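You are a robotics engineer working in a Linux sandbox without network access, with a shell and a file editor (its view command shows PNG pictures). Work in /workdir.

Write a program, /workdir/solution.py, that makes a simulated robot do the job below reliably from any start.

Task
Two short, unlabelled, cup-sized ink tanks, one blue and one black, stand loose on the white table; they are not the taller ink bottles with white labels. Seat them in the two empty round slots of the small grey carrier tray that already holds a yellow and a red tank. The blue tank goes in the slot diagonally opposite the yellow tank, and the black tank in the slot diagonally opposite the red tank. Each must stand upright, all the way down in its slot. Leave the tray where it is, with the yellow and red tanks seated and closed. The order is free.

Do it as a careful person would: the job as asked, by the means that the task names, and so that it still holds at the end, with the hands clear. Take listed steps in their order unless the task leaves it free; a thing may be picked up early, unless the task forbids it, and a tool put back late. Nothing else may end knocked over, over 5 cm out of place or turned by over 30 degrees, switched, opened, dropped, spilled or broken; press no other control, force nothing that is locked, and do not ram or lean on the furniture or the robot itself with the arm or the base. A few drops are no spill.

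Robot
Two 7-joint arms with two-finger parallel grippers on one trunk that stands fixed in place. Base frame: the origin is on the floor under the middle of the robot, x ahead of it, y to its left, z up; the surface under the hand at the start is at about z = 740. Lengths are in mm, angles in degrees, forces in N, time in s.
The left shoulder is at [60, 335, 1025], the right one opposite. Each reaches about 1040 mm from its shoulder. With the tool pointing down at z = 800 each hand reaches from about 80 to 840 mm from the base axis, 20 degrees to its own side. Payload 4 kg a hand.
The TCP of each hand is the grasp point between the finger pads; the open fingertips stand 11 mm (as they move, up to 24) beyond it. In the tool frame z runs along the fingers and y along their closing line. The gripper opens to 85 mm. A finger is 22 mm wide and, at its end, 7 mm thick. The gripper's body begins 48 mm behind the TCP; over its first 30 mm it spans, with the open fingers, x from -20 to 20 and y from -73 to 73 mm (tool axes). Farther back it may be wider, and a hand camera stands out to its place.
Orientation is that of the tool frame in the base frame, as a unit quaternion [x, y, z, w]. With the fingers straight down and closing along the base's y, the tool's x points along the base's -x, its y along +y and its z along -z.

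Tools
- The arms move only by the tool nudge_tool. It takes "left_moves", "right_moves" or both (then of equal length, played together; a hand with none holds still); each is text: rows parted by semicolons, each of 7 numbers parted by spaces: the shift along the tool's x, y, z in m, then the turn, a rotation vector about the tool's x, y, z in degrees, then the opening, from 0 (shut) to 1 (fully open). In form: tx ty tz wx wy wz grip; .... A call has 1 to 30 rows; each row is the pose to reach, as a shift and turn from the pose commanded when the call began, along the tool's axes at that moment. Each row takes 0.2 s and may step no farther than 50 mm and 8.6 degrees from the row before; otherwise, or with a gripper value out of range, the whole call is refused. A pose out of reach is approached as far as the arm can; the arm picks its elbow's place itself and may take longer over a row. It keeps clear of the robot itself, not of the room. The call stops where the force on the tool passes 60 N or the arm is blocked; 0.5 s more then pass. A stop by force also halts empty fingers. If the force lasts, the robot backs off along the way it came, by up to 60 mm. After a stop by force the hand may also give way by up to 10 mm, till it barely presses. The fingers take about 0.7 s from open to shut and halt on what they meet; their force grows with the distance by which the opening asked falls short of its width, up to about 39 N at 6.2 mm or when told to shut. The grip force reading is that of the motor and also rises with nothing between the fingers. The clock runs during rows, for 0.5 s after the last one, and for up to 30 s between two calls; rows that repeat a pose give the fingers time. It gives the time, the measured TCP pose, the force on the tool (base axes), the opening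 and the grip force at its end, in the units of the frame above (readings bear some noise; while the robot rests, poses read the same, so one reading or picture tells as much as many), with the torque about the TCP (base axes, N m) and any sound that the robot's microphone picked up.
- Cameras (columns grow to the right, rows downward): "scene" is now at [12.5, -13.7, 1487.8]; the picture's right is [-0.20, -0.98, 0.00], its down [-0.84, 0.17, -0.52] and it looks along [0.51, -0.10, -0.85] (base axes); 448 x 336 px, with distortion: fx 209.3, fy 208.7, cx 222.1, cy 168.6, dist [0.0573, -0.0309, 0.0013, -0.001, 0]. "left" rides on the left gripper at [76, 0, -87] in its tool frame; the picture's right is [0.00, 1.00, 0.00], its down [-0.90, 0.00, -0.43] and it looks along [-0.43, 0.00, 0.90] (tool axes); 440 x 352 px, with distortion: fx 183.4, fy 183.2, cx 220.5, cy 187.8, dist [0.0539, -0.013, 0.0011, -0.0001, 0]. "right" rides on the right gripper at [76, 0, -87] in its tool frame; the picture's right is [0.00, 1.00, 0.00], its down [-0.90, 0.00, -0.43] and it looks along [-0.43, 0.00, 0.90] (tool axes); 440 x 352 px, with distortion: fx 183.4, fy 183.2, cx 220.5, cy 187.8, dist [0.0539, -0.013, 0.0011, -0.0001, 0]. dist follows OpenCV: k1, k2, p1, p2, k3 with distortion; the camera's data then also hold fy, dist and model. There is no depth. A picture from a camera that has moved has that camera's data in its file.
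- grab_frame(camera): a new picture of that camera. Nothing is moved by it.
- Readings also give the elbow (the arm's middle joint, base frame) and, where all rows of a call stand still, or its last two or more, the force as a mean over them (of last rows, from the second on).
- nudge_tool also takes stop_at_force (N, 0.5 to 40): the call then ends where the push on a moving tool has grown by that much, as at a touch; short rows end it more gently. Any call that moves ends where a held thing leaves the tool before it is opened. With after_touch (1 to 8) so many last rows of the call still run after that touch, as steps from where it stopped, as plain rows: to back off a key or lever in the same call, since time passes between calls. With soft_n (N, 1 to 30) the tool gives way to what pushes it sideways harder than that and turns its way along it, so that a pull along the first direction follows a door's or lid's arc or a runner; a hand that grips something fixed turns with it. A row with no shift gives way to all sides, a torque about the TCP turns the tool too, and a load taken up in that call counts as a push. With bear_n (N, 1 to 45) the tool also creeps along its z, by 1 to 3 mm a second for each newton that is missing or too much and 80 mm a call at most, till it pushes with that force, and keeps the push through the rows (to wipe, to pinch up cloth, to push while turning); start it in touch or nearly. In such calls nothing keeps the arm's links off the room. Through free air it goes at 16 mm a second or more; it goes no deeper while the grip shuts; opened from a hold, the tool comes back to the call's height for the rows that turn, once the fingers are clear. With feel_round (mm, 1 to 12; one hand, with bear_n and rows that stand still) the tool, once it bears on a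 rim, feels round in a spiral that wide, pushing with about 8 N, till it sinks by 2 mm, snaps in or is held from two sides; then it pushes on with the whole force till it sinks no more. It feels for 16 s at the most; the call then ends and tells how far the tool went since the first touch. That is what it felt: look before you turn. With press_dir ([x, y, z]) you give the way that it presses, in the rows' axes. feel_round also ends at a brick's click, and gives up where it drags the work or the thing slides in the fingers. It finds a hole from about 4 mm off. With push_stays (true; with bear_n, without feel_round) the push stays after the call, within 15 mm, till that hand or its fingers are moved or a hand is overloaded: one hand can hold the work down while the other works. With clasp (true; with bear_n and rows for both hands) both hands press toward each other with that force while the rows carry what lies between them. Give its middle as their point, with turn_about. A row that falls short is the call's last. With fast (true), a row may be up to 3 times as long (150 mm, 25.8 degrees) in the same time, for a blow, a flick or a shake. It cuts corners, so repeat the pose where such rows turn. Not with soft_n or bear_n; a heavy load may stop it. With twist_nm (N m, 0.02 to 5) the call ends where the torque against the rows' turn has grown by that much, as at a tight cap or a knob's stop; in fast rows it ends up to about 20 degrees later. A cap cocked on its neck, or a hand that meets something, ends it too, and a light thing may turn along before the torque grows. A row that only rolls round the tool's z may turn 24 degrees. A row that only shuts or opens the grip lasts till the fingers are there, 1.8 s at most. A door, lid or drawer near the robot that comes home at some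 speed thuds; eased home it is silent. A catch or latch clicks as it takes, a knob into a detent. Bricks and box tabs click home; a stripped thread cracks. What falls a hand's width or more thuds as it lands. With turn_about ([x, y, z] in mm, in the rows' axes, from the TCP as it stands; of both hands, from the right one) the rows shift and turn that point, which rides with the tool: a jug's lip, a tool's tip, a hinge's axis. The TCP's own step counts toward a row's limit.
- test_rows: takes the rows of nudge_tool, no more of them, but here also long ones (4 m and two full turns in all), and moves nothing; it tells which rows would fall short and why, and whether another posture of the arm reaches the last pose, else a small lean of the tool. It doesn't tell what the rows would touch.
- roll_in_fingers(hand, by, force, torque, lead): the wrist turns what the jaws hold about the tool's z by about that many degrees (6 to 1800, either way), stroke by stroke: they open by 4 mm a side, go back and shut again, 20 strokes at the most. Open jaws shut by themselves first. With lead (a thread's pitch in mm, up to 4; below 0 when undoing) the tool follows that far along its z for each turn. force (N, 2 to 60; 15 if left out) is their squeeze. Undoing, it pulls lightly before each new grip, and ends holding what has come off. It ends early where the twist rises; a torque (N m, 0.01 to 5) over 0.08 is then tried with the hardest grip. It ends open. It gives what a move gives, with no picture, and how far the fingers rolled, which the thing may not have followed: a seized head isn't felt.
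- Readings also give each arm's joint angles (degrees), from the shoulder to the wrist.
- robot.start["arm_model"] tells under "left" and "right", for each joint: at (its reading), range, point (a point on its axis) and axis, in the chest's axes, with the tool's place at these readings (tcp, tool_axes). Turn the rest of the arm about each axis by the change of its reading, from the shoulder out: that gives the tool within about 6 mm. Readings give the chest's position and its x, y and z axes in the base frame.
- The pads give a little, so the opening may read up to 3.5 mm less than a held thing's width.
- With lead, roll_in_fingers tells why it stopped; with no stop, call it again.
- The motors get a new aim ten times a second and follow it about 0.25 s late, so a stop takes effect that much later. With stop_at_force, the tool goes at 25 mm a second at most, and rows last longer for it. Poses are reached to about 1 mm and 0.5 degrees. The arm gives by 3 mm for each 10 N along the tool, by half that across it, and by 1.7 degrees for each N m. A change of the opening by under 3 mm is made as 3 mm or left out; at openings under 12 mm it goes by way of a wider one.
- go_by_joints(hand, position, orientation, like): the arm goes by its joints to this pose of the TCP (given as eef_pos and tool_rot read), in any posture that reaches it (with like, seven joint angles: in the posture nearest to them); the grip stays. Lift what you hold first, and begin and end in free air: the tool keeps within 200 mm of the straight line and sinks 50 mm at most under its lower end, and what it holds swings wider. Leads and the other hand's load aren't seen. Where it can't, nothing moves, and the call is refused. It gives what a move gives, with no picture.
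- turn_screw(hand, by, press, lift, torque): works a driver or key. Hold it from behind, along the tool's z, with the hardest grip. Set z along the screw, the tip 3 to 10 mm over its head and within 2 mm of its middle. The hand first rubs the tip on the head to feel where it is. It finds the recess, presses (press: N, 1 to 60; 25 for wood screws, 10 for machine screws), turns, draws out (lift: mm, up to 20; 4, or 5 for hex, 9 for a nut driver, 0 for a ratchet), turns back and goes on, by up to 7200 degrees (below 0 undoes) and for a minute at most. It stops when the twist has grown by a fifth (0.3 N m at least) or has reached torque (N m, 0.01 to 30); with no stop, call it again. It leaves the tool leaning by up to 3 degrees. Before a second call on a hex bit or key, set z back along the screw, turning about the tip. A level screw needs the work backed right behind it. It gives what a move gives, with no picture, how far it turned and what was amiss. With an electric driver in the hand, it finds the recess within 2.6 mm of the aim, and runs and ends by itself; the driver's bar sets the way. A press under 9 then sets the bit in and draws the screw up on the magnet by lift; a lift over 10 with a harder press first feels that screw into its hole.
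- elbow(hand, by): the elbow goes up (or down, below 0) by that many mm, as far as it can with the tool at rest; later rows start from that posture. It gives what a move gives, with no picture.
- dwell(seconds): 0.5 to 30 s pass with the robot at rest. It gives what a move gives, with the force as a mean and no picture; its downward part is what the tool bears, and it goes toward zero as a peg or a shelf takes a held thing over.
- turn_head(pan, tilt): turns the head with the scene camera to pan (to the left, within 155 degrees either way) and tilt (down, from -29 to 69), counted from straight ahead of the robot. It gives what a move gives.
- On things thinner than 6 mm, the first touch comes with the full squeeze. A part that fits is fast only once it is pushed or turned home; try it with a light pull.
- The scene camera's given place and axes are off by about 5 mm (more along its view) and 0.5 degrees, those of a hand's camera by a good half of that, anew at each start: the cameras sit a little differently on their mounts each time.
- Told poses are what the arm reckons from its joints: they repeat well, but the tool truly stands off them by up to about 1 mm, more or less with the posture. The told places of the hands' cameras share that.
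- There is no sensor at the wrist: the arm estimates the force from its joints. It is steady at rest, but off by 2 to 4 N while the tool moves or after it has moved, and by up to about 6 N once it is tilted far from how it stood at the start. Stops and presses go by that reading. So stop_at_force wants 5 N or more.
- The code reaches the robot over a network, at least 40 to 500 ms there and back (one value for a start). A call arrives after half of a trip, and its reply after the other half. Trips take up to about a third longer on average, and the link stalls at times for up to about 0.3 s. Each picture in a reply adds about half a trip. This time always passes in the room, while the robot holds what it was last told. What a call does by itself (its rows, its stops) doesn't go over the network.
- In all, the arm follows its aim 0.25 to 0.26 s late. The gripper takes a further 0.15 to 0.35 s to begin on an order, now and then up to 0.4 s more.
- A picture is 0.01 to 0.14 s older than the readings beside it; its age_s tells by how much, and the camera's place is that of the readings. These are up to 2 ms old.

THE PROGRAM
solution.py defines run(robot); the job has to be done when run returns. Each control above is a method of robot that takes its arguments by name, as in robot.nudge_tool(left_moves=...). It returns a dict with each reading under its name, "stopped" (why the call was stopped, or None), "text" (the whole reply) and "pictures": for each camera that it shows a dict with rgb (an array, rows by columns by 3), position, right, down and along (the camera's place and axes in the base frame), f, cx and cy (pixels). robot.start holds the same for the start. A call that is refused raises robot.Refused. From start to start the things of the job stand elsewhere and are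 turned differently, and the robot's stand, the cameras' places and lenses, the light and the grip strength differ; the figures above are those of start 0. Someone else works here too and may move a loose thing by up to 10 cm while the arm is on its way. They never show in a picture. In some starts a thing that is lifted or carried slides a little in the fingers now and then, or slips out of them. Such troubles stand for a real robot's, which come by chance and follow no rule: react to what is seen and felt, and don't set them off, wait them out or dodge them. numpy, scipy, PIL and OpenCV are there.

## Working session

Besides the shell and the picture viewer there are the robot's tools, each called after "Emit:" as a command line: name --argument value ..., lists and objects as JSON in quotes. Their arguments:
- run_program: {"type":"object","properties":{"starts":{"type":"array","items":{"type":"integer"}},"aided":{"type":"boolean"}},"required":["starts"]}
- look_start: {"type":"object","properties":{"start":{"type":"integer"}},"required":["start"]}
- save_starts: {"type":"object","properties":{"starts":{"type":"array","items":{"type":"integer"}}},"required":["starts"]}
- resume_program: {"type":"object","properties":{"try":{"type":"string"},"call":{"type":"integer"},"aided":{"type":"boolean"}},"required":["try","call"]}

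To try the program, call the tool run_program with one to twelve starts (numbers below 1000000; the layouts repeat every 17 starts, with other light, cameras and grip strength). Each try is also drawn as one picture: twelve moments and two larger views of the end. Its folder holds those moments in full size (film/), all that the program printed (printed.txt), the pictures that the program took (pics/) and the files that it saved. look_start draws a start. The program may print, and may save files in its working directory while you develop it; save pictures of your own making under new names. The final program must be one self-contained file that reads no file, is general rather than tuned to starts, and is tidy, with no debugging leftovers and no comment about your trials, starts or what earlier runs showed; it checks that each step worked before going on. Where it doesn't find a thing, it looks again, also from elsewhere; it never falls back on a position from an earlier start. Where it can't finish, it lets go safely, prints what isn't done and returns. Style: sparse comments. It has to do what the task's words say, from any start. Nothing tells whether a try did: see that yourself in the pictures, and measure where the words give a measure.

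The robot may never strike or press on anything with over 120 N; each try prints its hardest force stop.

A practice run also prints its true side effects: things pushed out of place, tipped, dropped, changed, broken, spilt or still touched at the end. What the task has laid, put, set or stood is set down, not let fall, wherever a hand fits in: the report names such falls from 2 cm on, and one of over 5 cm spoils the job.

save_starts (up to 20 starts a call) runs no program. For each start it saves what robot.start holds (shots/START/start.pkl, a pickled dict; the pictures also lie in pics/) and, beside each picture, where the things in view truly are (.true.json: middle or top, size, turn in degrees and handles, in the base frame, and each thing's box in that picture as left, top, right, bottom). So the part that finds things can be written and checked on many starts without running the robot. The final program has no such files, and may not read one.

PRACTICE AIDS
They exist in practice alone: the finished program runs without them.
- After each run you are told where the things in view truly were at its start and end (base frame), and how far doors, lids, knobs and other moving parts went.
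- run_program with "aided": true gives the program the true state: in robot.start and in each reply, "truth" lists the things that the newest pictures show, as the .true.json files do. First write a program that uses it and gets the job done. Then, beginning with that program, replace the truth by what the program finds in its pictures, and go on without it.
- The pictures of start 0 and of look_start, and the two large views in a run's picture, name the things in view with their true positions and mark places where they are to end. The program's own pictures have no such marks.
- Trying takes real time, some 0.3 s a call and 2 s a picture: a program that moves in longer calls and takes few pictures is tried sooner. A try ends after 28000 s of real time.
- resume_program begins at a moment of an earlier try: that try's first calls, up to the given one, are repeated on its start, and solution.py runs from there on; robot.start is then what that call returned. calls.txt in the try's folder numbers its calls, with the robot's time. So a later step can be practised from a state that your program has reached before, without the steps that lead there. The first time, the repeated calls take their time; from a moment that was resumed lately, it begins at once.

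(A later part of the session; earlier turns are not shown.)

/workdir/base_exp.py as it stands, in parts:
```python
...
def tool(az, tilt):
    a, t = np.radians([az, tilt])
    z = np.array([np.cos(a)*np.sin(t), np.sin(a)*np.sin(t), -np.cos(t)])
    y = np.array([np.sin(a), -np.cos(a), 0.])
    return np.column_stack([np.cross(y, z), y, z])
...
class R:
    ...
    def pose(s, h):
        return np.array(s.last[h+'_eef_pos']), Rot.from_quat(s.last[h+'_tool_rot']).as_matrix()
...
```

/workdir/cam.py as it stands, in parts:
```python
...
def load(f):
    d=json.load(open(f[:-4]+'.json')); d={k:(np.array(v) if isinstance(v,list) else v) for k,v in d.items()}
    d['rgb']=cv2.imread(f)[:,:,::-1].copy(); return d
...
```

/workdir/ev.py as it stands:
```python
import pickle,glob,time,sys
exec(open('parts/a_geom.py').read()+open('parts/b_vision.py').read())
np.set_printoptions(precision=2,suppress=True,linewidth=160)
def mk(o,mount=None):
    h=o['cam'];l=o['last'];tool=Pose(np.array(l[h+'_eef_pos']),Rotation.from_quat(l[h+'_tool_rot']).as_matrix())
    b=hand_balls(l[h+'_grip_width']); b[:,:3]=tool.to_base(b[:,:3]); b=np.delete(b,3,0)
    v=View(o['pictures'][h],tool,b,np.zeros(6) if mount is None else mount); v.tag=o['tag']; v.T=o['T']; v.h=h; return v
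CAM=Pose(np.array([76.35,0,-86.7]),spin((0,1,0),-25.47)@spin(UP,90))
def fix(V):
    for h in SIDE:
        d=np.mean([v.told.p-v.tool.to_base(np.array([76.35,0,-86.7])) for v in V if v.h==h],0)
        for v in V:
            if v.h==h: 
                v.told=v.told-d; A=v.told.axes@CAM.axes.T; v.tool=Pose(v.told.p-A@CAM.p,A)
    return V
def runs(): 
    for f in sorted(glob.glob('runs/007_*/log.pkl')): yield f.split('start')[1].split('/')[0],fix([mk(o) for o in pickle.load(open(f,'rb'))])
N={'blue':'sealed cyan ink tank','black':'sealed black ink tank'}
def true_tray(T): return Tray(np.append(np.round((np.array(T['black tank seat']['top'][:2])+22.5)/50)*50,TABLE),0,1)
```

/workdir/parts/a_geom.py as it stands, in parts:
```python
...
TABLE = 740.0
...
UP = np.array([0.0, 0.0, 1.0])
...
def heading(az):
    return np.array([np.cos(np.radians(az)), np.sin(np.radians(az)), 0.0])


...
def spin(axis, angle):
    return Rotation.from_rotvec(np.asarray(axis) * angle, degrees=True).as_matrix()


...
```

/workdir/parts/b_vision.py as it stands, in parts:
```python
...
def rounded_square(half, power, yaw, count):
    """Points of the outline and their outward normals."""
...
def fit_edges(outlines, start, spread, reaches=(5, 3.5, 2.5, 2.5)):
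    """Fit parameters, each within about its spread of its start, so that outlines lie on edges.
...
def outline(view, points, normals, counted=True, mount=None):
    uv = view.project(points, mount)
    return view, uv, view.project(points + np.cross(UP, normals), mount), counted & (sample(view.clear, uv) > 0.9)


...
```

```bash
cd /workdir
cat > e6.py <<'E'
exec(open('ev.py').read())
M=pickle.load(open('mounts.pkl','rb')); R=list(runs())
for s,V in R:
    for v in V:
        v.s0=v.maps['shade'].copy()
        if v.h=='right': v.mount=M[s]
for G in (0.4,0.7,1.0):
  for name,idx in (('oblique',0),('hover',1),('open',2),('held',3)):
    X=[]
    for s,V in R:
        for c in N:
            vs=[v for v in V if v.tag in (N[c],'held'+N[c]) and v.h=='right']
            if len(vs)<5: continue
            v=vs[idx]; v.maps['shade']=v.s0**G
            def f(v,sp):
                tr=v.T[N[c]]; p=np.array(tr['centre'])
                def ol(x):
                    pts,n=rounded_square(x[3],x[4],x[2],64); return [outline(v,pts+[x[0],x[1],TABLE+50],n)]
                y,q=fit_edges(ol,(*p[:2],tr['yaw'],19.6,2.5),(4,4,10,*sp))
                return np.r_[(y[:2]-p[:2])@spin(UP,v.tool.az)[:2,:2],y[2]-tr['yaw'],y[3:],q]
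            vs[3].maps['shade']=vs[3].s0**G
            a=f(v,(2,.5)); b=f(v,(.01,.001)); ref=f(vs[3],(.01,.001))
            X.append(np.r_[a,b[:2]-(ref[:2] if idx<3 else 0),b[2],b[5]])
    print(G,name,np.median(X,0),np.std(X,0))
E
python3 e6.py
```

```text
0.4 oblique [ 4.45 -0.32 -3.12 19.38  1.98  0.64  0.84 -0.48 -0.67  0.52] [1.33 0.72 5.82 1.3  0.68 0.1  1.63 0.68 7.43 0.12]
0.4 hover [ 1.24 -0.68  0.28 20.02  2.16  0.7  -0.33 -0.38  0.53  0.58] [0.85 0.63 4.69 0.59 0.22 0.06 0.26 0.54 8.45 0.14]
0.4 open [ 1.47  0.04  0.02 19.75  2.42  0.69 -0.11 -0.17  1.42  0.64] [0.68 0.54 2.38 0.3  0.1  0.12 0.24 0.62 4.9  0.11]
0.4 held [ 1.61  0.27  0.95 19.48  2.4   0.77  1.75  0.28  1.46  0.71] [0.72 0.43 3.71 0.3  0.08 0.13 0.81 0.72 5.23 0.13]
0.7 oblique [ 4.57 -0.42 -1.57 19.77  2.06  0.69  0.77 -0.12 -1.73  0.62] [1.2  0.69 5.28 1.04 0.63 0.11 1.5  0.51 6.   0.11]
0.7 hover [ 1.57 -0.31  1.08 20.29  2.18  0.75 -0.33 -0.64 -1.87  0.64] [0.89 0.6  3.88 0.6  0.23 0.06 0.38 0.43 6.36 0.11]
0.7 open [ 1.5   0.07  0.36 19.86  2.46  0.69 -0.12 -0.36  1.17  0.62] [0.69 0.54 2.26 0.27 0.12 0.1  0.12 0.61 4.57 0.09]
0.7 held [ 1.61  0.2   1.35 19.71  2.45  0.79  1.65  0.39  2.27  0.74] [0.73 0.43 3.64 0.27 0.09 0.1  0.75 0.67 4.31 0.14]
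1.0 oblique [ 3.43 -0.34 -4.89 19.84  2.23  0.67  0.54 -0.08 -4.03  0.67] [1.2  0.68 5.23 0.77 0.51 0.08 0.83 0.43 6.24 0.08]
1.0 hover [ 1.85 -0.24 -0.26 20.28  2.31  0.81 -0.26 -0.72 -0.5   0.53] [0.9  0.58 4.57 0.54 0.21 0.05 0.28 0.49 6.13 0.14]
1.0 open [ 1.49  0.05  1.01 19.92  2.48  0.67 -0.12 -0.34  0.45  0.56] [0.69 0.53 2.45 0.25 0.1  0.08 0.1  0.55 4.86 0.1 ]
1.0 held [ 1.6   0.18  0.89 19.78  2.46  0.8   1.55  0.48  1.48  0.71] [0.75 0.47 3.57 0.25 0.08 0.08 0.76 0.61 4.38 0.11]
```

```bash
cd /workdir && cp -r parts parts_old && cat > parts/a_geom.py <<'E'
"""Seat the loose blue and black ink tanks in the carrier tray. Units: mm, degrees, N."""
from dataclasses import dataclass, replace
from itertools import product

import cv2
import numpy as np
from scipy import ndimage
from scipy.spatial.transform import Rotation

TABLE = 740.0
FARTHEST = 900.0
UP = np.array([0.0, 0.0, 1.0])
SIDE = {"left": 1.0, "right": -1.0}
COLOURS = ("blue", "black")

# Tanks and slots are rounded squares in section. Heights count from the foot.
TANK_RADIUS, TANK_SHOULDER, TANK_HEIGHT, LYING_AXIS = 22.0, 68.0, 83.0, 20.5
INK_HALF, INK_HEIGHT, INK_POWER = 19.0, 55.0, 2.45
SLOT_PITCH, SLOT_HALF, SLOT_POWER = 45.0, 22.0, 2.78
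SLOT_FLOOR, SLOT_RIM = 3.0, 5.7

# A stance is (x, y, z, az, tilt): the fingers lean from the vertical toward az by tilt, close
# level, and have the camera on the side of az. az is not wrapped, so it tells the wrist's twist.
RISE = np.array([0.0, 0.0, 1.0, 0.0, 0.0])
TILT, GRIP_HEIGHT, SHALLOW, DEEP = 45.0, 52.0, 16.5, 10.0
WIDE, AJAR, EASED = 85.0, 64.0, 54.0
TRAVEL = TABLE + 135


class Trouble(Exception):
    """A step did not work; the job goes on from a new look."""


def heading(az):
    a = np.radians(az)
    return np.stack([np.cos(a), np.sin(a), 0 * a], -1)


def bearing(v):
    return np.degrees(np.arctan2(v[..., 1], v[..., 0]))


def wrap(angle, period=360.0):
    return (angle + period / 2) % period - period / 2


def spin(axis, angle):
    return Rotation.from_rotvec(np.asarray(axis) * angle, degrees=True).as_matrix()


def apart(a, b):
    return np.linalg.norm(a[..., :2] - b[..., :2], axis=-1)


def ramp(x, zero, one):
    return np.clip((x - zero) / (one - zero), 0, 1)


def stance_at(p, az, back=0.0, rise=0.0, tilt=TILT):
    return np.array([*(p - back * heading(az) + rise * UP), az, tilt], float)


def shifted(stance, ahead, left=0.0):
    return stance + np.array([*(ahead * heading(stance[3]) + left * heading(stance[3] + 90)), 0, 0])


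def tool_axes(stances):
    az, tilt = stances[..., 3], np.radians(stances[..., 4:])
    z, y = heading(az) * np.sin(tilt) - UP * np.cos(tilt), heading(az - 90)
    return np.stack([np.cross(y, z), y, z], -1)


def between(stances, step, turn=7.0):
    path = [stances[0]]
    for a, b in zip(stances, stances[1:]):
        count = int(max(np.linalg.norm((b - a)[:3]) / step, np.linalg.norm((b - a)[3:]) / turn)) + 1
        path += list(np.linspace(a, b, count + 1)[1:])
    return np.array(path)


@dataclass
class Pose:
    p: np.ndarray
    axes: np.ndarray

    @classmethod
    def of(cls, stance):
        return cls(stance[:3], tool_axes(stance))

    def to_base(self, points):
        return self.p + points @ self.axes.T

    def to_local(self, points):
        return (points - self.p) @ self.axes

    def turn_to(self, other):
        return Rotation.from_matrix(self.axes.T @ other.axes).as_rotvec(degrees=True)


CAMERA = Pose(np.array([76.35, 0.0, -86.7]), spin((0, 1, 0), -25.47) @ spin(UP, 90))


@dataclass
class Tank:
    """p is the middle of the foot if it stands; if it lies, p is the middle of the ink and yaw
    points from there to the cap."""
    p: np.ndarray
    yaw: float = 0.0
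    lying: bool = False

    def spine(self):
        if self.lying:
            return self.p - 28 * heading(self.yaw), heading(self.yaw)
        return self.p, UP

    def cylinders(self):
        return [(*self.spine(), TANK_RADIUS, TANK_SHOULDER), (*self.spine(), 10.0, TANK_HEIGHT)]

    def balls(self):
        foot, axis = self.spine()
        across = heading(self.yaw + 90)
        balls = [(*(foot + axis * h), r) for h, r in ((22, 22), (36, 22), (50, 22), (74, 10))]
        balls += [(*(foot + axis * 7 + spin(axis, a) @ across * 15), 7) for a in range(0, 360, 45)]
        return np.array(balls)


@dataclass
class Tray:
    """yaw points from the yellow tank to the red one; side tells to which side of it they stand."""
    p: np.ndarray
    yaw: float
    side: float

    def slot(self, colour):
        along, across = {"yellow": (-1, 1), "red": (1, 1), "blue": (1, -1), "black": (-1, -1)}[colour]
        return self.p + SLOT_PITCH / 2 * (along * heading(self.yaw)
                                          + across * self.side * heading(self.yaw + 90))

    def entry(self, colour):
        """The az at which the fingers stay clear of the neighbours, with blue going in first."""
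        return wrap(self.yaw + self.side * {"blue": 50, "black": 45}[colour])

    def cylinders(self):
        return ([(self.slot(c), UP, TANK_RADIUS, 98.0) for c in ("yellow", "red")]
                + [(self.slot(c), UP, 24.0, SLOT_RIM) for c in COLOURS])


def hand_balls(width):
    """The hand as balls (x, y, z, radius) in the tool frame; the first is its camera."""
    tip, half = 11 + 57 * (np.cos(np.arcsin(0.652 - (WIDE - width) / 114)) - 0.758), width / 2
    balls = [(76, 0, -100, 32), (0, 0, -110, 40), (0, 0, -155, 46), (0, 0, -210, 48), (0, 0, -270, 52)]
    for s in (-1, 1):
        balls += [(x, s * (half + 3.5), tip - z, 4) for x in (-7, 0, 7) for z in (4, 13)]
        balls += [(x, s * (half + 6), tip - 26, 8) for x in (-4, 4)]
        balls += [(x, s * (half + 16), tip - 50, 14) for x in (-3, 3)]
        balls += [(0, s * (34 + half / 2.2), -66, 20), (0, s * 18, -70, 24)]
    return np.array(balls, float)


E
cat > parts/b_vision.py <<'E'
# ---------------------------------------------------------------- seeing

def sample(image, uv):
    flat = uv.reshape(-1, 2).astype(np.float32)
    rows = np.pad(flat, ((0, -len(flat) % 1024), (0, 0))).reshape(-1, 1024, 2)
    return cv2.remap(image, rows, None, cv2.INTER_LINEAR).ravel()[:len(flat)].reshape(uv.shape[:-1])


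class View:
    """A hand camera's picture, with maps of what its pixels look like.

    mount is the camera's shift and turn against its told pose."""

    def __init__(self, picture, told, width, mount):
        self.pic, self.told, self.mount = picture, told, mount
        axes = told.axes @ CAMERA.axes.T
        self.tool = Pose(told.p - axes @ CAMERA.p, axes)
        self.clear = self.unhidden(hand_balls(width)[1:])
        rgb = picture["rgb"].astype(np.float32) + 1
        light = rgb.min(2)
        lit = (self.clear > 0) & (light >= np.percentile(light[self.clear > 0], 60))
        rgb /= np.median(rgb[lit], 0)
        r, g, b = rgb.transpose(2, 0, 1)
        low, high = rgb.min(2), rgb.max(2)
        level = cv2.morphologyEx(cv2.blur(low, (5, 5)), cv2.MORPH_CLOSE, np.ones((51, 51), np.uint8))
        level = np.maximum(cv2.blur(level, (15, 15)), 0.3)
        tint, value = (high - low) / (high + 0.09), high / level
        bluish = ramp((b - r) / (b + r + 0.12), 0.12, 0.28)

        def filled(mask, size):
            return cv2.morphologyEx(mask.astype(np.float32), cv2.MORPH_CLOSE, np.ones((size, size), np.uint8))

        blue = filled(bluish * ramp(b, 0.2, 0.3), 3)
        colourless = ramp(tint, 0.4, 0.25) * (1 - bluish)
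        maps = {
            "blue": blue,
            "blue top": blue,
            "black": filled(colourless * ramp(value, 0.58, 0.32), 3),
            "black top": filled(colourless * ramp(value, 0.36, 0.2), 5),
            "yellow": ramp((g - b) / (g + b + 0.12), 0.2, 0.4) * ramp(g / r, 0.62, 0.75),
            "red": ramp((r - g) / (r + g + 0.12), 0.25, 0.4),
            "grey": ramp(value, 0.8, 0.6) * ramp(value, 0.12, 0.22) * ramp(tint, 0.3, 0.18),
            "table": (low > 0.62 * level) & (tint < 0.22) & (low > 0.25),
            "shade": r,
            "light": rgb.mean(2) ** 2,
        }
        self.maps = {key: image.astype(np.float32) for key, image in maps.items()}

    def unhidden(self, balls):
        mask = np.ones(self.pic["rgb"].shape[:2], np.float32)
        mask[:2] = mask[-2:] = mask[:, :2] = mask[:, -2:] = 0
        shell = np.array([d for d in product((-1, 0, 1), repeat=3) if any(d)], float)
        shell /= np.linalg.norm(shell, axis=1, keepdims=True)
        for ball in balls:
            uv = self.project(self.tool.to_base(ball[:3] + shell * (1.1 * ball[3] + 3)))
            uv = uv[uv[:, 0] > -1e3]
            if len(uv) > 2:
                cv2.fillConvexPoly(mask, cv2.convexHull(uv.round().astype(np.int32)), 0)
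        return mask

    def camera(self, mount=None):
        mount = self.mount if mount is None else mount
        return Pose(self.told.to_base(mount[:3]), self.told.axes @ spin(mount[3:], 1))

    def project(self, points, mount=None):
        local = self.camera(mount).to_local(points)
        depth = np.maximum(local[..., 2], 1e-3)
        x, y = local[..., 0] / depth, local[..., 1] / depth
        k1, k2, p1, p2, k3 = self.pic["dist"]
        r2 = np.minimum(x * x + y * y, 4.0)
        gain = 1 + r2 * (k1 + r2 * (k2 + r2 * k3))
        u = self.pic["f"] * (x * gain + 2 * p1 * x * y + p2 * (r2 + 2 * x * x)) + self.pic["cx"]
        v = self.pic["fy"] * (y * gain + 2 * p2 * x * y + p1 * (r2 + 2 * y * y)) + self.pic["cy"]
        return np.where((r2 < 4.0)[..., None], np.stack([u, v], -1), -1e4)

    def read(self, key, points):
        """A map's values at points in space, and whether they are in sight."""
        uv = self.project(points)
        seen = sample(self.clear, uv)
        return seen * sample(self.maps[key], uv), seen


class Patch:
    """A grid over part of the table on which views are laid over each other."""

    def __init__(self, views, low, high, step):
        self.views, self.step = views, step
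        self.xy = np.stack(np.meshgrid(*(np.arange(a, b, step) for a, b in zip(low[:2], high[:2])),
                                       indexing="ij"), -1)
        span = np.arange(-round(72 / step), round(72 / step) + 1) * step
        self.offsets = np.stack(np.meshgrid(span, span, indexing="ij"), -1)

    def layers(self, key, height):
        points = np.dstack([self.xy, np.full(self.xy.shape[:2], TABLE + height)])
        return map(np.array, zip(*(view.read(key, points) for view in self.views)))

    def plane(self, key, height):
        shown, seen = self.layers(key, height)
        return shown.sum(0) / np.maximum(seen.sum(0), min(2, len(self.views)))

    def table(self):
        shown, _ = self.layers("table", 0)
        return shown.max(0)

    def match(self, plane, kernel):
        return cv2.filter2D(plane, -1, kernel.astype(np.float32), borderType=cv2.BORDER_CONSTANT)

    def ring(self, inner, outer):
        r = np.linalg.norm(self.offsets, axis=-1)
        inside = (r >= inner) & (r <= outer)
        return inside / inside.sum()

    def box(self, yaw, start, end, half, hollow=0):
        along, across = self.offsets @ heading(yaw)[:2], self.offsets @ heading(yaw + 90)[:2]
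        depth = np.minimum(np.minimum(along - start, end - along), half - abs(across))
        inside = (depth >= 0) & (depth <= (hollow or half))
        return inside / inside.sum()

    def best(self, score, height=0.0):
        cell = np.unravel_index(score.argmax(), score.shape)
        return float(score[cell]), np.append(self.xy[cell], TABLE + height)

    def find_tray(self):
        grey = self.plane("grey", 4)
        planes = {"yellow": self.plane("yellow", 32), "red": self.plane("red", 42)}
        planes.update({c: np.maximum(grey, self.plane(c, 50)) for c in COLOURS})
        discs = {c: np.maximum(self.match(plane, self.ring(0, 17)), 0) for c, plane in planes.items()}
        found = []
        for yaw, side in product(range(-180, 180, 6), (1, -1)):
            tray = Tray(np.zeros(3), yaw, side)
            at = {c: np.roll(disc, -np.round(tray.slot(c)[:2] / self.step).astype(int), (0, 1))
                  for c, disc in discs.items()}
            score, p = self.best(np.sqrt(at["yellow"] * at["red"]) * (0.3 + 0.35 * (at["blue"] + at["black"])))
            found.append((score, replace(tray, p=p)))
        return max(found, key=lambda f: f[0])

    def find_tank(self, colour, tray, ruled_out=()):
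        """Best match on the table, standing or lying; bottles fail by their label and their height."""
        flat, ink, cap = (self.plane(colour, h) for h in (LYING_AXIS, 47, 79))
        from_tray = apart(self.xy, tray.p)
        likely = np.maximum(ramp(self.match(self.table(), self.ring(28, 48)), 0.3, 0.55), from_tray < 60)
        likely *= 0.5 + 0.5 * ramp(np.linalg.norm(self.xy, axis=-1), FARTHEST + 40, FARTHEST)
        for p in ruled_out:
            likely *= apart(self.xy, p) > 30
        capped = self.match(cap, self.ring(0, 7))
        standing = (0.45 * self.match(self.plane(colour + " top", 50), self.ring(0, 17))
                    + 0.25 * self.match(flat, self.ring(0, 14)) + 0.3 * capped
                    - self.match(ink ** 2, self.ring(25, 35))
                    - 0.3 * self.match(self.plane(colour, 125) ** 2, self.ring(0, 8)))
        score, p = self.best(likely * standing)
        found = [(score, Tank(p))]
        off_tray = np.min([apart(self.xy, tray.slot(c)) for c in COLOURS + ("yellow", "red")], 0) > 28
        for yaw in range(-180, 180, 5):
            body = self.match(flat, self.box(yaw, -25, 25, 18))
            body *= 0.5 + 0.5 * ramp(self.match(flat, self.box(yaw, 49, 56, 8)), 0.05, 0.45)
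            around = self.match(flat ** 2, 0.5 * self.box(yaw, 31, 44, 18) + self.box(yaw, -40, 68, 32, 9))
            score, p = self.best(likely * off_tray * (body - around - 0.2 * capped), LYING_AXIS)
            found.append((score, Tank(p, yaw, True)))
        return max(found, key=lambda f: f[0])


def rounded_square(half, power, yaw, count=64):
    """Points of the outline and their outward normals."""
    d = heading(np.arange(count) * 360 / count)
    points = half * d / (abs(d) ** power).sum(1, keepdims=True) ** (1 / power)
    normals = np.sign(d) * abs(d) ** (power - 1)
    turn = spin(UP, yaw).T
    return points @ turn, normals / np.linalg.norm(normals, axis=1, keepdims=True) @ turn


def find_edges(image, uv, ahead, counted, reach):
    """Near each pixel, the edge that is dark inside and light outside, and how far it is trusted."""
    steps = np.arange(-reach, reach + 0.01, 0.25)
    normal = (ahead - uv)[:, ::-1] * (-1, 1)
    normal /= np.linalg.norm(normal, axis=1, keepdims=True) + 1e-9
    line = uv[:, None] + steps[:, None] * normal[:, None]
    light, dark = (sample(image, line + s * normal[:, None]) for s in (0.8, -0.8))
    rise, contrast = light - dark, (light - dark) / (light + 0.2)
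    peak = (contrast * (1 - 0.3 * (steps / reach) ** 2)).argmax(1)
    near = rise * (abs(steps - steps[peak, None]) <= 1.8)
    weight = np.maximum(near - 0.6 * near.max(1, keepdims=True), 0)
    shift = (weight * steps).sum(1) / (weight.sum(1) + 1e-9)
    trust = counted * ramp(contrast.max(1), 0.06, 0.2) * (abs(steps[peak]) < reach)
    return uv + shift[:, None] * normal, normal, trust


def fit_edges(outlines, start, spread, reaches=(6, 4, 3, 2.5, 2.5)):
    """Fit parameters, each within about its spread of its start, so that outlines lie on edges.

    outlines(x) lists (image, pixels, pixels a little farther anticlockwise, which count). Returns
    the parameters and, for each outline, the share of its counted points that found their edge."""
    start, spread, z = np.array(start, float), np.array(spread, float), np.zeros(len(start))
    for reach in reaches:
        drawn = outlines(start + z * spread)
        edges, normals, trust = map(np.concatenate, zip(*(find_edges(*o, reach) for o in drawn)))

        def misses(z):
            return ((np.vstack([o[1] for o in outlines(start + z * spread)]) - edges) * normals).sum(1)

        miss = misses(z)
        slope = np.column_stack([misses(z + 0.01 * e) - miss for e in np.eye(len(z))]) / 0.01
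        step = 0 * z
        for scale in reach / np.array([2, 4, 6, 6, 6]):
            weight = 4 * trust / (1 + ((miss + slope @ step) / scale) ** 2)
            step = -np.linalg.solve(slope.T * weight @ slope + np.eye(len(z)), slope.T * weight @ miss + z)
        z = z + step
    hits = np.split((abs(misses(z)) < 0.8) & (trust > 0.3), np.cumsum([len(o[1]) for o in drawn])[:-1])
    return start + z * spread, [hit.sum() / max(o[3].sum(), 12) for hit, o in zip(hits, drawn)]


def level_outline(view, key, points, normals, counted, mount=None):
    uv, ahead = (view.project(p, mount) for p in (points, points + np.cross(UP, normals)))
    return view.maps[key], uv, ahead, counted & (sample(view.clear, uv) > 0.9)


def finger_outline(view, mount):
    """The corner, the end and the lower edge of the wide open pads."""
    points, ahead = [], []
    for s in (-1, 1):
        points += [(9.5, s * y, 11) for y in np.linspace(44, 48, 5)]
        points += [(x, s * 42.6, 11) for x in np.linspace(-5, 5, 6)]
        points += [(-11, s * 42.6, z) for z in np.linspace(-16, 3, 10)]
        ahead += [(0, -1, 0)] * 5 + [(-s, 0, 0)] * 6 + [(0, 0, -s)] * 10
    points = np.array(points)
    uv, ahead = (view.project(view.tool.to_base(p), mount) for p in (points, points + ahead))
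    return view.maps["light"], uv, ahead, np.ones(len(points), bool)


def tray_outline(view, tray, feet, mount=None):
    """The outer wall of the two slots where it shows against the table; tanks at feet may hide it."""
    eye, parts = view.camera(mount).p, []
    for colour in COLOURS:
        p, n = rounded_square(SLOT_HALF, SLOT_POWER, tray.yaw)
        p = p + tray.slot(colour)
        p[:, 2] += SLOT_RIM * ramp(((p - eye) * n).sum(1), -1, 1)
        local = (p - tray.p) @ spin(UP, tray.yaw)
        free = (tray.side * local[:, 1] < -12) & ((abs(local[:, 0]) > 5) | (abs(local[:, 1]) > 38))
        for foot, height in product([tray.slot("yellow"), tray.slot("red"), *feet], range(6, 80, 10)):
            crossing = eye + (p - eye) * ((foot[2] + height - eye[2]) / (p[:, 2:] - eye[2]))
            free &= apart(crossing, foot) > (25 if height < TANK_SHOULDER else 15)
        parts.append((p, n, free))
    return level_outline(view, "light", *map(np.concatenate, zip(*parts)), mount)


def calibrate(views, tray, feet):
    """The tray's place and the camera's mount, from the slots and the fingers in several views."""
    def outlines(x):
        return ([tray_outline(view, replace(tray, p=x[:3], yaw=x[3]), feet, x[4:]) for view in views]
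                + [finger_outline(view, x[4:]) for view in views])

    x, shares = fit_edges(outlines, [*tray.p[:2], TABLE, tray.yaw, *np.zeros(6)],
                          (8, 8, 0.7, 10, 1.5, 1.5, 2, 0.3, 0.3, 0.3), (9, 7, 5, 4, 3, 2.5, 2.5))
    return replace(tray, p=x[:3], yaw=x[3]), x[4:], np.mean(shares[:len(views)])


def fit_tray(view, tray, feet):
    def moved(x):
        return replace(tray, p=np.append(x[:2], tray.p[2]), yaw=x[2])

    x, shares = fit_edges(lambda x: [tray_outline(view, moved(x), feet)], [*tray.p[:2], tray.yaw], (3, 3, 1.5))
    return moved(x), shares[0]


def fit_tank(view, colour, tank):
    """Place and yaw of a standing tank from the outline of its ink seen from above, and how well
    outline and colour fit."""
    eye = view.camera().p

    def outlines(x):
        points, normals = rounded_square(x[3], INK_POWER, x[2])
        points = points + (x[0], x[1], tank.p[2] + INK_HEIGHT)
        at_cap = eye + (points - eye) * ((tank.p[2] + 80 - eye[2]) / (points[0, 2] - eye[2]))
        return [level_outline(view, "shade", points, normals, apart(at_cap, x) > 11)]

    fits = [fit_edges(outlines, (*tank.p[:2], tank.yaw + turn, INK_HALF), (4, 4, 30, 0.5)) for turn in (0, 30, 60)]
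    x, shares = max(fits, key=lambda f: f[1][0])
    foot = np.append(x[:2], tank.p[2])
    inked, seen = view.read(colour + " top", foot + UP * INK_HEIGHT + 14 * heading(np.arange(0, 360, 10)))
    return Tank(foot, wrap(x[2], 90)), shares[0] * ramp(inked.sum() / max(seen.sum(), 12), 0.2, 0.5)


E
cat > ev.py <<'E'
import pickle,glob,time,sys
exec(open('parts/a_geom.py').read()+open('parts/b_vision.py').read()+(open('parts/c_plan.py').read() if glob.glob('parts/c_plan.py') else ''))
np.set_printoptions(precision=2,suppress=True,linewidth=160)
def load(f):
    L=pickle.load(open(f,'rb')); D={h:[] for h in SIDE}; V=[]
    for o in L:
        h=o['cam'];l=o['last'];o['tool']=Pose(np.array(l[h+'_eef_pos']),Rotation.from_quat(l[h+'_tool_rot']).as_matrix())
        D[h].append(o['pictures'][h]['position']-o['tool'].to_base(CAMERA.p))
    for o in L:
        h=o['cam'];p=o['pictures'][h]
        v=View(p,Pose(p['position']-np.mean(D[h],0),np.column_stack([p[k] for k in ('right','down','along')])),o['last'][h+'_grip_width'],np.zeros(6))
        v.tag=o['tag']; v.T=o['T']; v.h=h; v.az=wrap(bearing(v.tool.axes[:,1])+90); V.append(v)
    return V
def runs(only=None): 
    for f in sorted(glob.glob('runs/007_*/log.pkl')):
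        s=f.split('start')[1].split('/')[0]
        if only is None or s in only: yield s,load(f)
N={'blue':'sealed cyan ink tank','black':'sealed black ink tank'}
def true_tray(T): return Tray(np.append(np.round((np.array(T['black tank seat']['top'][:2])+22.5)/50)*50,TABLE),0,1)
E
cat > e7.py <<'E'
exec(open('ev.py').read())
for s,V in runs():
    T=V[6].T; t0=true_tray(T); t=time.time()
    P=Patch(V[:6],(400,-520),(1000,560),3.); sc,tray=P.find_tray()
    tk={c:P.find_tank(c,tray) for c in N}
    tray2,m,q=calibrate(V[6:9],tray,[k.p for _,k in tk.values()])
    print(s,'%.2f'%sc,tray.p-t0.p,tray.yaw,'->',tray2.p-t0.p,'%.1f'%tray2.yaw,m,'%.2f'%q,'%.1fs'%(time.time()-t))
    for v in V:
        if v.h=='right': v.mount=m
    for c in N:
        vs=[v for v in V if v.tag in (N[c],'held'+N[c])]; tr=vs[0].T[N[c]]; p=np.array(tr['centre']); p[2]=740
        sc,k=Patch(vs[:2],p-130,p+130,2.).find_tank(c,tray2)
        print('    ',c,'%.2f'%tk[c][0],(tk[c][1].p-p)[:2].round(),'%.2f'%sc,int(k.lying),(k.p-p)[:2],end='')
        for v in vs[1:4]:
            k,q=fit_tank(v,c,k); tr=v.T[N[c]]
            print(' |',((k.p-tr['centre']-(tray2.p-t0.p))@spin(UP,v.az))[:2].round(1),'%.0f'%wrap(k.yaw-tr['yaw'],90),'%.2f'%q,end='')
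        print()
        vs=[v for v in V if v.tag=='ly'+N[c]]
        if vs:
            tr=vs[0].T[N[c]]; p=np.array(tr['centre']); sc,k=Patch(vs[:2],p-130,p+130,2.).find_tank(c,tray2); f,a=k.spine()
            print('        ly %.2f'%sc,int(k.lying),tr['tilt'],((f+41.5*a-p)@spin(UP,k.yaw))[:2],k.yaw,tr['yaw'])
E
python3 e7.py
```

```text
18 0.60 [ 5. -5.  0.] 0 -> [-0.83 -0.71 -0.42] 0.6 [ 2.04  1.11 -0.14 -0.03  0.42 -0.48] 0.97 4.8s
     blue 0.84 [1. 2.] 0.95 0 [2. 2.] | [ 1.3 -0.1] -12 0.78 | [0.6 0.4] -15 0.70 | [ 0.5 -0.1] -21 0.81
        ly 0.93 0 0 [2. 2.] 0.0 -85.0
     black 0.70 [ 2. -2.] 0.50 0 [2. 0.] | [ 1.2 -0. ] -44 0.54 | [0.6 0.5] 20 0.30 | [1.6 0.6] -43 0.32
        ly 0.77 0 91 [10.  2.] 0.0 -86.0
19 0.62 [ 5. -4.  0.] 0 -> [1.71 1.89 1.47] 0.2 [-0.32 -2.58  2.65 -0.03 -0.05  0.14] 0.99 5.1s
     blue 0.92 [2. 1.] 0.71 0 [6. 2.] | [ 0.9 -0.7] 7 0.81 | [-0.4 -0.9] -1 0.91 | [ 0.  -0.8] 2 0.83
        ly 0.78 0 0 [6. 2.] 0.0 46.0
     black 0.66 [-2.  1.] 0.78 0 [6. 0.] | [ 0.  -1.3] -4 0.64 | [-0.8 -1.1] 1 0.69 | [-0.8 -0.4] -3 0.68
        ly 0.79 0 0 [4. 0.] 0.0 -92.0
21 0.64 [ 1. -1.  0.] 0 -> [-2.02 -2.74 -0.48] 0.3 [-3.17 -1.22  1.64  0.05  0.35  0.29] 1.00 3.5s
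     blue 0.78 [ 1. -1.] 0.92 0 [0. 0.] | [ 1.7 -0.4] -1 0.91
     black 0.68 [-5.  1.] 0.67 0 [0. 0.] | [ 1.4 -1.4] 0 0.78
23 0.60 [ 6. -3.  0.] 0 -> [-0.35  0.39  0.33] 0.4 [ 0.12  0.71 -1.88 -0.36 -0.08  0.19] 1.00 4.8s
     blue 0.90 [3. 3.] 0.95 0 [8. 0.] | [4.1 0.4] 14 0.88 | [3.8 0.5] -4 0.67 | [3.9 0.7] 1 0.88
        ly 0.92 0 0 [8. 2.] 0.0 153.0
     black 0.86 [ 3. -2.] 0.50 0 [ 4. -2.] | [ 0.7 -0.6] 20 0.62
25 0.62 [ 4. -5.  0.] 0 -> [ 0.27 -0.37  0.49] 0.0 [-1.37 -0.47  0.29 -0.04  0.31 -0.16] 1.00 6.1s
     blue 0.86 [-2. -4.] 0.94 0 [2. 4.] | [0.7 0.3] 13 0.83 | [0.5 0.1] 2 0.77 | [0.7 0.8] 6 0.88
        ly 0.94 0 0 [4. 2.] 0.0 -28.0
     black 0.87 [ 0. -1.] 0.69 0 [ 2. -4.] | [ 0.5 -0.3] -1 0.86 | [ 0.2 -0.5] 2 0.75 | [0.3 0.4] 8 0.67
        ly 0.62 0 0 [ 2. -4.] 0.0 146.0
26 0.51 [6. 2. 0.] 0 -> [-0.18  0.9   0.18] 0.5 [ 2.57 -0.45 -1.06 -0.39  0.11 -0.04] 1.00 6.2s
     blue 0.88 [1. 2.] 0.95 0 [2. 4.] | [ 1.4 -0.1] 0 0.80 | [ 0.1 -0.5] 9 0.67 | [ 0.  -0.4] 10 0.73
        ly 0.80 0 91 [-12.  -8.] 0.0 127.0
     black 0.72 [4. 2.] 0.55 0 [4. 4.] | [ 0.6 -0.8] -1 0.70
28 0.63 [ 3. -5.  0.] 0 -> [-0.11 -0.39  0.02] 0.4 [-0.27 -0.13  2.85 -0.23  0.07 -0.09] 0.99 5.0s
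     blue 0.90 [2. 1.] 0.94 0 [4. 2.] | [ 1.7 -0.9] -1 0.81 | [ 0.8 -1. ] 1 0.70 | [ 0.7 -0.2] 3 0.87
        ly 0.82 1 91 [0.86 0.35] -70 18.0
     black 0.83 [ 4. -3.] 0.78 0 [ 2. -2.] | [ 0.8 -0.4] -4 0.86 | [ 0.6 -0.1] -2 0.62 | [0.6 0.2] -4 0.86
        ly 0.85 1 91 [-2.95 -1.16] 100 29.0
31 0.58 [ 3. -4.  0.] 0 -> [0.81 0.29 1.1 ] 0.5 [ 0.74  0.89  0.48 -0.22  0.09  0.32] 0.98 5.2s
     blue 0.88 [ 0. -1.] 0.94 0 [4. 4.] | [ 1.4 -0.1] -3 0.81 | [0.9 0.5] 4 0.63 | [0.9 0.5] 2 0.72
        ly 0.92 0 0 [2. 4.] 0.0 157.0
     black 0.85 [ 6. -2.] 0.89 0 [4. 0.] | [ 0.8 -0.3] 2 0.83 | [ 0.4 -0.3] 3 0.73 | [ 0.5 -0.7] -3 0.77
        ly 0.91 0 0 [4. 0.] 0.0 -114.0
```

```bash
cd /workdir
sed -i 's/INK_HALF, INK_HEIGHT, INK_POWER = 19.0, 55.0, 2.45/INK_HALF, INK_HEIGHT, INK_POWER = 18.8, 56.5, 2.45/' parts/a_geom.py
cat > parts/c_plan.py <<'E'
# ---------------------------------------------------------------- planning

def shoulder(hand):
    return np.array([60.0, 335.0 * SIDE[hand], 1025.0])


def natural_az(hand, p):
    return bearing(p - shoulder(hand))


def reach(hand, stances):
    """About how many mm the arm has to spare; the wrist twists farther inward than outward."""
    wrist = stances[..., :3] - 310 * tool_axes(stances)[..., 2]
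    span = np.linalg.norm(wrist - shoulder(hand), axis=-1)
    twist = -SIDE[hand] * (stances[..., 3] - natural_az(hand, wrist))
    return np.min([715 - span, span - 340, 3 * (twist + 140), 3 * (190 - twist)], 0)


def placed(stances, balls):
    return stances[:, None, :3] + np.einsum("nij,mj->nmi", tool_axes(stances), balls[:, :3])


def gap(stances, balls, cylinders):
    """For each stance, the least distance of balls that ride on the tool to the cylinders."""
    centres, least = placed(stances, balls), np.full((len(stances), len(balls)), 100.0)
    for foot, axis, radius, height in cylinders:
        along = (centres - foot) @ axis
        radial = np.linalg.norm(centres - foot - along[..., None] * axis, axis=-1) - radius
        axial = abs(along - height / 2) - height / 2
        outside = np.hypot(np.maximum(radial, 0), np.maximum(axial, 0))
        least = np.minimum(least, outside + np.minimum(np.maximum(radial, axial), 0) - balls[:, 3])
    return least.min(1)


def headroom(stances, balls):
    return (placed(stances, balls)[..., 2] - balls[:, 3] - TABLE).min(1)


def in_hand(tank, grip):
    balls = tank.balls()
    return np.column_stack([Pose.of(grip).to_local(balls[:, :3]), balls[:, 3]])


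class Desk:
    """The table's extent and whatever else is on it: space that no view sees the table through."""

    LOW, HIGH, STEP = np.array([330.0, -560.0]), np.array([1020.0, 620.0]), 6.0

    def __init__(self, views, tray, tanks):
        patch = Patch(views, self.LOW, self.HIGH, self.STEP)
        self.xy = patch.xy
        seen = ndimage.binary_opening(patch.table() > 0.5, iterations=2)
        labels, _ = ndimage.label(seen)
        cells = np.argwhere(labels == np.bincount(labels[seen], minlength=1).argmax())
        top = np.zeros(seen.shape, np.uint8)
        cv2.fillConvexPoly(top, cv2.convexHull(cells[:, ::-1].astype(np.int32)), 1)
        self.inland = self.STEP * (ndimage.distance_transform_edt(top) - ndimage.distance_transform_edt(1 - top))
        solid = []
        for height in np.arange(2, 18) * self.STEP:
            shown, visible = patch.layers("table", height)
            solid.append((shown.max(0) < 0.7) & (visible.sum(0) > 1.5) & (self.inland > 8))
        solid = np.dstack(solid)
        known = apart(self.xy, tray.p) < 75
        for tank in tanks:
            foot, axis = tank.spine()
            for along in (15, 42, 68):
                known |= apart(self.xy, foot + axis * along) < 38
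        solid[known] = False
        solid = np.dstack([solid[..., :1], solid[..., :1], np.logical_or.accumulate(solid[..., ::-1], 2)[..., ::-1]])
        self.free = self.STEP * ndimage.distance_transform_edt(~solid)

    def cells(self, points):
        return np.moveaxis((points[..., :2] - self.LOW) / self.STEP, -1, 0)

    def from_edge(self, points):
        return ndimage.map_coordinates(self.inland, self.cells(points), order=1, mode="nearest")

    def from_clutter(self, points):
        level = (points[..., 2] - TABLE) / self.STEP
        free = ndimage.map_coordinates(self.free, [*self.cells(points), level], order=1, mode="nearest")
        return np.hypot(free, self.STEP * np.maximum(level - self.free.shape[2], 0))

    def crowding(self, stances, balls):
        return np.maximum(10 - (self.from_clutter(placed(stances, balls)) - balls[:, 3]).min(1), 0)


@dataclass
class Plan:
    """grip and end are the stances in which the tank is taken and stands again; path joins them."""
    hand: str
    grip: np.ndarray
    path: list
    end: np.ndarray
    to_tray: bool


class Planner:
    """Ways to take one tank a step nearer to its slot, the best first."""

    def __init__(self, desk, tray, tanks, colour, main):
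        self.desk, self.tray, self.colour, self.main = desk, tray, colour, main
        self.tank = tanks[colour]
        self.others = [tank for c, tank in tanks.items() if c != colour]
        self.things = tray.cylinders() + [c for tank in self.others for c in tank.cylinders()]

    def grips(self, hand, backs, tilts):
        tank, natural = self.tank, natural_az(hand, self.tank.p)
        if tank.lying:
            foot, axis = tank.spine()
            grips = np.array([stance_at(foot + axis * 38, tank.yaw + turn, rise=9.5, tilt=tilt)
                              for turn, tilt in product((-360, -180, 0, 180, 360), tilts)])
            cost = 0.2 * abs(grips[:, 3] - natural) + abs(grips[:, 4] - tilts[0])
        else:
            first = natural + wrap(tank.yaw + 45 - natural, 7.5)
            grips = np.array([stance_at(tank.p, first + turn, back, GRIP_HEIGHT)
                              for turn, back in product(np.arange(-90, 91, 7.5), backs)])
            cost = (0.4 * abs(grips[:, 3] - natural) + 0.5 * abs(wrap(grips[:, 3] - tank.yaw - 45, 90))
                    + apart(grips, tank.p))
        balls = np.vstack([hand_balls(AJAR), hand_balls(41)])
        clear = np.min([gap(grips + RISE * rise, balls, self.things) for rise in (0, 15, 30, 50)], 0)
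        spare = np.minimum(reach(hand, grips), reach(hand, grips + RISE * 80))
        cost += 6 * np.maximum(12 - clear, 0) + np.maximum(40 - spare, 0) + 2 * self.desk.crowding(grips, balls)
        usable = (clear > -2) & (spare > 0) & (headroom(grips, balls) > 0)
        return [(c, hand, grip) for c, grip in zip(cost[usable], grips[usable])]

    def spots(self):
        """Bare places in easy reach of the main hand and out of its way at the tray, the nearest first."""
        xy = self.desk.xy[::3, ::3].reshape(-1, 2)
        spots = np.column_stack([xy, np.full(len(xy), TABLE)])
        good = (self.desk.from_edge(spots) > 60) & (self.desk.from_clutter(spots + 15 * UP) > 45)
        good &= reach(self.main, np.array([stance_at(p, natural_az(self.main, p), rise=80) for p in spots])) > 70
        for colour, back in product(COLOURS, (0, 60, 120)):
            good &= apart(spots, self.tray.slot(colour) - back * heading(self.tray.entry(colour))) > 125
        for tank in self.others:
            good &= apart(spots, tank.p) > 115
        spots, chosen = spots[good], []
        for p in spots[np.argsort(apart(spots, self.tank.p))]:
            if all(apart(p, q) > 45 for q in chosen):
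                chosen.append(p)
        return chosen

    def route(self, hand, grip, end):
        """The best way in the air from grip to end: low, short, over the table and clear of things."""
        tank = in_hand(self.tank, grip)
        balls = np.vstack([hand_balls(41), tank])
        ends = np.array([grip, end])
        needed = min(8, gap(ends + RISE * 15, balls, self.things).min() - 1.5)
        across = bearing(end - grip) + 90
        vias = [grip + part * (end - grip) + np.array([*(aside * heading(across)), 0, 0])
                for part, aside in product((0.25, 0.5, 0.75), (-160, -100, -50, 50, 100, 160))]
        vias += [shifted(grip, *(70 * heading(a)[:2])) for a in range(0, 360, 45)]
        best = (np.inf, None)
        for lift, via in product((30, 55, 110), [(grip + end) / 2] + vias):
            keys = np.array([grip, via, end]) + RISE * lift
            path = between(keys, 10)
            cost = apart(path[1:], path[:-1]).sum() + 6 * lift
            if cost >= best[0] or reach(hand, path).min() < 0 or headroom(path, balls).min() < 8:
                continue
            clear = gap(path, balls, self.things)
            cost += (2 * self.desk.crowding(path, balls).sum() + np.maximum(25 - clear, 0).sum()
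                     + np.maximum(50 - self.desk.from_edge(path), 0).sum())
            if clear.min() >= needed and cost < best[0]:
                best = (cost, list(keys))
        return best[1]

    def transfers(self, grips, ends_for, to_tray=False):
        for _, hand, grip in sorted(grips, key=lambda g: g[0])[:8]:
            ends = np.array(ends_for(hand, grip)).reshape(-1, 5)
            balls = np.vstack([hand_balls(AJAR), in_hand(self.tank, grip)])
            usable = (reach(hand, ends) > 5) & (gap(ends, balls, self.things) > 6)
            for end in ends[usable & (headroom(ends, hand_balls(AJAR)) > 0)][:3]:
                path = self.route(hand, grip, end)
                if path:
                    yield Plan(hand, grip, path, end, to_tray)
                    break

    def plans(self, to_tray):
        spots, hands = self.spots(), list(SIDE)
        foot, axis = self.tank.spine()

        def before_slot(hand, grip):
            return [shifted(seat_stance(self.tray, self.colour), -STANDOFF)]

        def standing(hand, grip):
            tilt = grip[4] + 90 * self.tank.lying
            offset = tool_axes(np.array([0, 0, 0, 0, tilt])) @ Pose.of(grip).to_local(foot)
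            return [stance_at(p, natural_az(hand, p) + turn, offset[0], -offset[2], tilt)
                    for p, turn in product(spots, (0, 30, -30))]

        def lying_handier(hand, grip):
            flip = wrap(self.tank.yaw - grip[3])
            ends = [(np.array([*p[:2], grip[2], grip[3] + turn, grip[4]]), turn)
                    for p, turn in product(spots, range(-180, 181, 30))]
            return [end for end, turn in ends if any(
                reach(h, np.array([*end[:3], end[3] + flip + full, -25])) > 40
                for h, full in product(hands, (-360, 0, 360)))]

        if not self.tank.lying:
            if to_tray:
                yield from self.transfers(self.grips(self.main, [SHALLOW], ()), before_slot, True)
            spots = [p for p in spots if apart(p, foot) > 40]
            yield from self.transfers([(cost + 60 * (h != self.main), h, grip) for hand in hands for cost, h, grip
                                       in self.grips(hand, [DEEP, SHALLOW], ())], standing)
        else:
            yield from self.transfers([g for hand in hands for g in self.grips(hand, (), (-25, -32, -18))
                                       if abs(wrap(g[2][3] - self.tank.yaw)) < 90], standing)
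            yield from self.transfers([g for hand in hands for g in self.grips(hand, (), (20, 40, 0, -20, -40))],
                                      lying_handier)


def seat_stance(tray, colour):
    return stance_at(np.append(tray.slot(colour)[:2], TABLE), tray.entry(colour), SHALLOW, GRIP_HEIGHT)


def in_the_way(tank, tray, colour):
    """Whether a loose tank is where the hand works while it seats the tank of this colour."""
    seat = seat_stance(tray, colour)
    balls = np.vstack([hand_balls(AJAR), in_hand(Tank(np.append(tray.slot(colour)[:2], TABLE)), seat)])
    return gap(between([shifted(seat, -STANDOFF - 25), seat], 10), balls, tank.cylinders()).min() < 12


E
sed -i 's/^TRAVEL = TABLE + 135/TRAVEL, STANDOFF = TABLE + 135, 85.0/' parts/a_geom.py
cat > e8.py <<'E'
exec(open('ev.py').read())
ims=[]
for s,V in runs():
  for tag in ('sv','lysv'):
    vs=[v for v in V if v.tag==tag]; T=vs[-1].T; tray=true_tray(T); t=time.time()
    P=Patch(vs,(400,-520),(1000,560),3.)
    tk={c:P.find_tank(c,tray)[1] for c in N}
    if tag=='lysv' and not any(k.lying for k in tk.values()): continue
    t=time.time(); D=Desk(vs,tray,tk.values()); print(s,tag,'desk %.1fs'%(time.time()-t),'blocks',in_the_way(tk['black'],tray,'blue'))
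    H=(D.free<1).sum(2); im=np.dstack([np.where(D.inland>0,220-H*11,90)]*3).astype(np.uint8); im[...,2][H>0]=255
    im=cv2.resize(im,None,fx=2,fy=2,interpolation=cv2.INTER_NEAREST)
    px=lambda p:tuple((((p[:2]-D.LOW)/3+1)[::-1]).round().astype(int))
    for c in COLOURS+('yellow','red'): cv2.circle(im,px(tray.slot(c)),7,(0,120,0),1)
    for c in N:
        t=time.time(); pl=Planner(D,tray,tk,c,'right'); p=next(pl.plans(True),None); col=(255,0,0) if c=='blue' else (0,0,0)
        cv2.circle(im,px(tk[c].p),7,col,1)
        if c=='blue':
            for q in pl.spots(): cv2.circle(im,px(q),1,(0,180,0),-1)
        if p is None: print('    ',c,'NO PLAN'); continue
        print('    ',c,int(tk[c].lying),p.hand,p.to_tray,p.grip.round(),p.path[1].round(),p.end.round(),'%.1fs'%(time.time()-t))
        cv2.polylines(im,[np.array([px(k) for k in p.path])],False,col,1)
    ims.append(im[::-1,::-1])
ims+=[ims[0]*0]*(-len(ims)%3)
cv2.imwrite('m1.png',np.vstack([np.hstack(ims[i:i+3]) for i in range(0,len(ims),3)]))
E
python3 e8.py
```

```text
18 sv desk 0.4s blocks True
     blue 0 right False [537. 112. 792.  45.  45.] [547.  88. 822.  42.  45.] [556.  64. 792.  39.  45.] 0.2s
     black 0 right True [ 655. -151.  792.   45.   45.] [ 681. -147.  822.   45.   45.] [ 706. -144.  792.   45.   45.] 0.1s
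18 lysv desk 0.4s blocks False
     blue 0 right True [586. 137. 792.  45.  45.] [586.  67. 822.  45.  45.] [ 757. -150.  792.   50.   45.] 0.2s
     black 1 left False [ 619. -158.  770. -155.  -32.] [ 589.  -95.  800. -155.  -32.] [628. -33. 778. -33.  58.] 0.1s
19 sv desk 0.4s blocks False
     blue 0 right True [667. -76. 792.  45.  45.] [712. -88. 822.  48.  45.] [ 757. -100.  792.   50.   45.] 0.2s
     black 0 right False [ 510. -171.  792.  -45.   45.] [ 580. -171.  822.  -45.   45.] [ 680. -238.  792.    9.   45.] 0.2s
19 lysv desk 0.3s blocks False
     blue 0 right True [625. -28. 792.  45.  45.] [691. -64. 822.  48.  45.] [ 757. -100.  792.   50.   45.] 0.1s
     black NO PLAN
21 sv desk 0.2s blocks False
     blue 0 right True [517.  -4. 792. -22.  45.] [612. -52. 822.  14.  45.] [ 707. -100.  792.   50.   45.] 0.1s
     black 0 right True [556.  74. 792. -45.  45.] [606.  24. 822. -45.  45.] [656. -94. 792.  45.  45.] 0.1s
23 sv desk 0.2s blocks True
     blue 0 left False [678. 391. 792.  45.  45.] [644. 354. 822.  37.  45.] [609. 317. 792.  29.  45.] 0.1s
     black 0 right True [748. -40. 792.  45.  45.] [752. -42. 822.  45.  45.] [756. -44. 792.  45.  45.] 0.1s
25 sv desk 0.2s blocks False
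     blue 0 right True [460.  98. 792.  45.  45.] [584. -26. 822.  48.  45.] [ 707. -150.  792.   50.   45.] 0.1s
     black 0 right True [ 635. -344.  792.  -30.   45.] [ 617. -276.  822.  -30.   45.] [ 656. -144.  792.   45.   45.] 0.1s
26 sv desk 0.2s blocks False
     blue 0 right True [580. 116. 792.  45.  45.] [659. -28. 822.  48.  45.] [ 807. -100.  792.   50.   45.] 0.1s
     black 0 right True [748.  41. 792.  45.  45.] [748. -29. 822.  45.  45.] [756. -94. 792.  45.  45.] 0.1s
26 lysv desk 0.2s blocks False
     blue 1 left False [639. 161. 770.  35. -18.] [633. 159. 804.  24.  27.] [627. 158. 778.  13.  72.] 0.1s
     black 0 right True [748.  41. 792.  45.  45.] [748. -29. 822.  45.  45.] [756. -94. 792.  45.  45.] 0.1s
28 sv desk 0.2s blocks False
     blue 0 right True [613. 104. 792.  45.  45.] [710. -23. 822.  48.  45.] [ 807. -150.  792.   50.   45.] 0.1s
     black 0 right True [ 622. -292.  792.   45.   45.] [ 689. -218.  822.   45.   45.] [ 756. -144.  792.   45.   45.] 0.0s
28 lysv desk 0.2s blocks False
     blue 1 right False [643.  62. 770. -70. -25.] [636.  63. 804. -17.  20.] [628.  65. 778.  35.  65.] 0.1s
     black 1 right False [ 630. -219.  770.   95.  -25.] [ 655. -246.  804.   50.   20.] [ 681. -273.  778.    6.   65.] 0.0s
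31 sv desk 0.2s blocks False
     blue 0 right True [604. 134. 792.  45.  45.] [706.  17. 822.  48.  45.] [ 807. -100.  792.   50.   45.] 0.1s
     black 0 right True [ 646. -298.  792.   45.   45.] [ 701. -196.  822.   45.   45.] [756. -94. 792.  45.  45.] 0.0s
```

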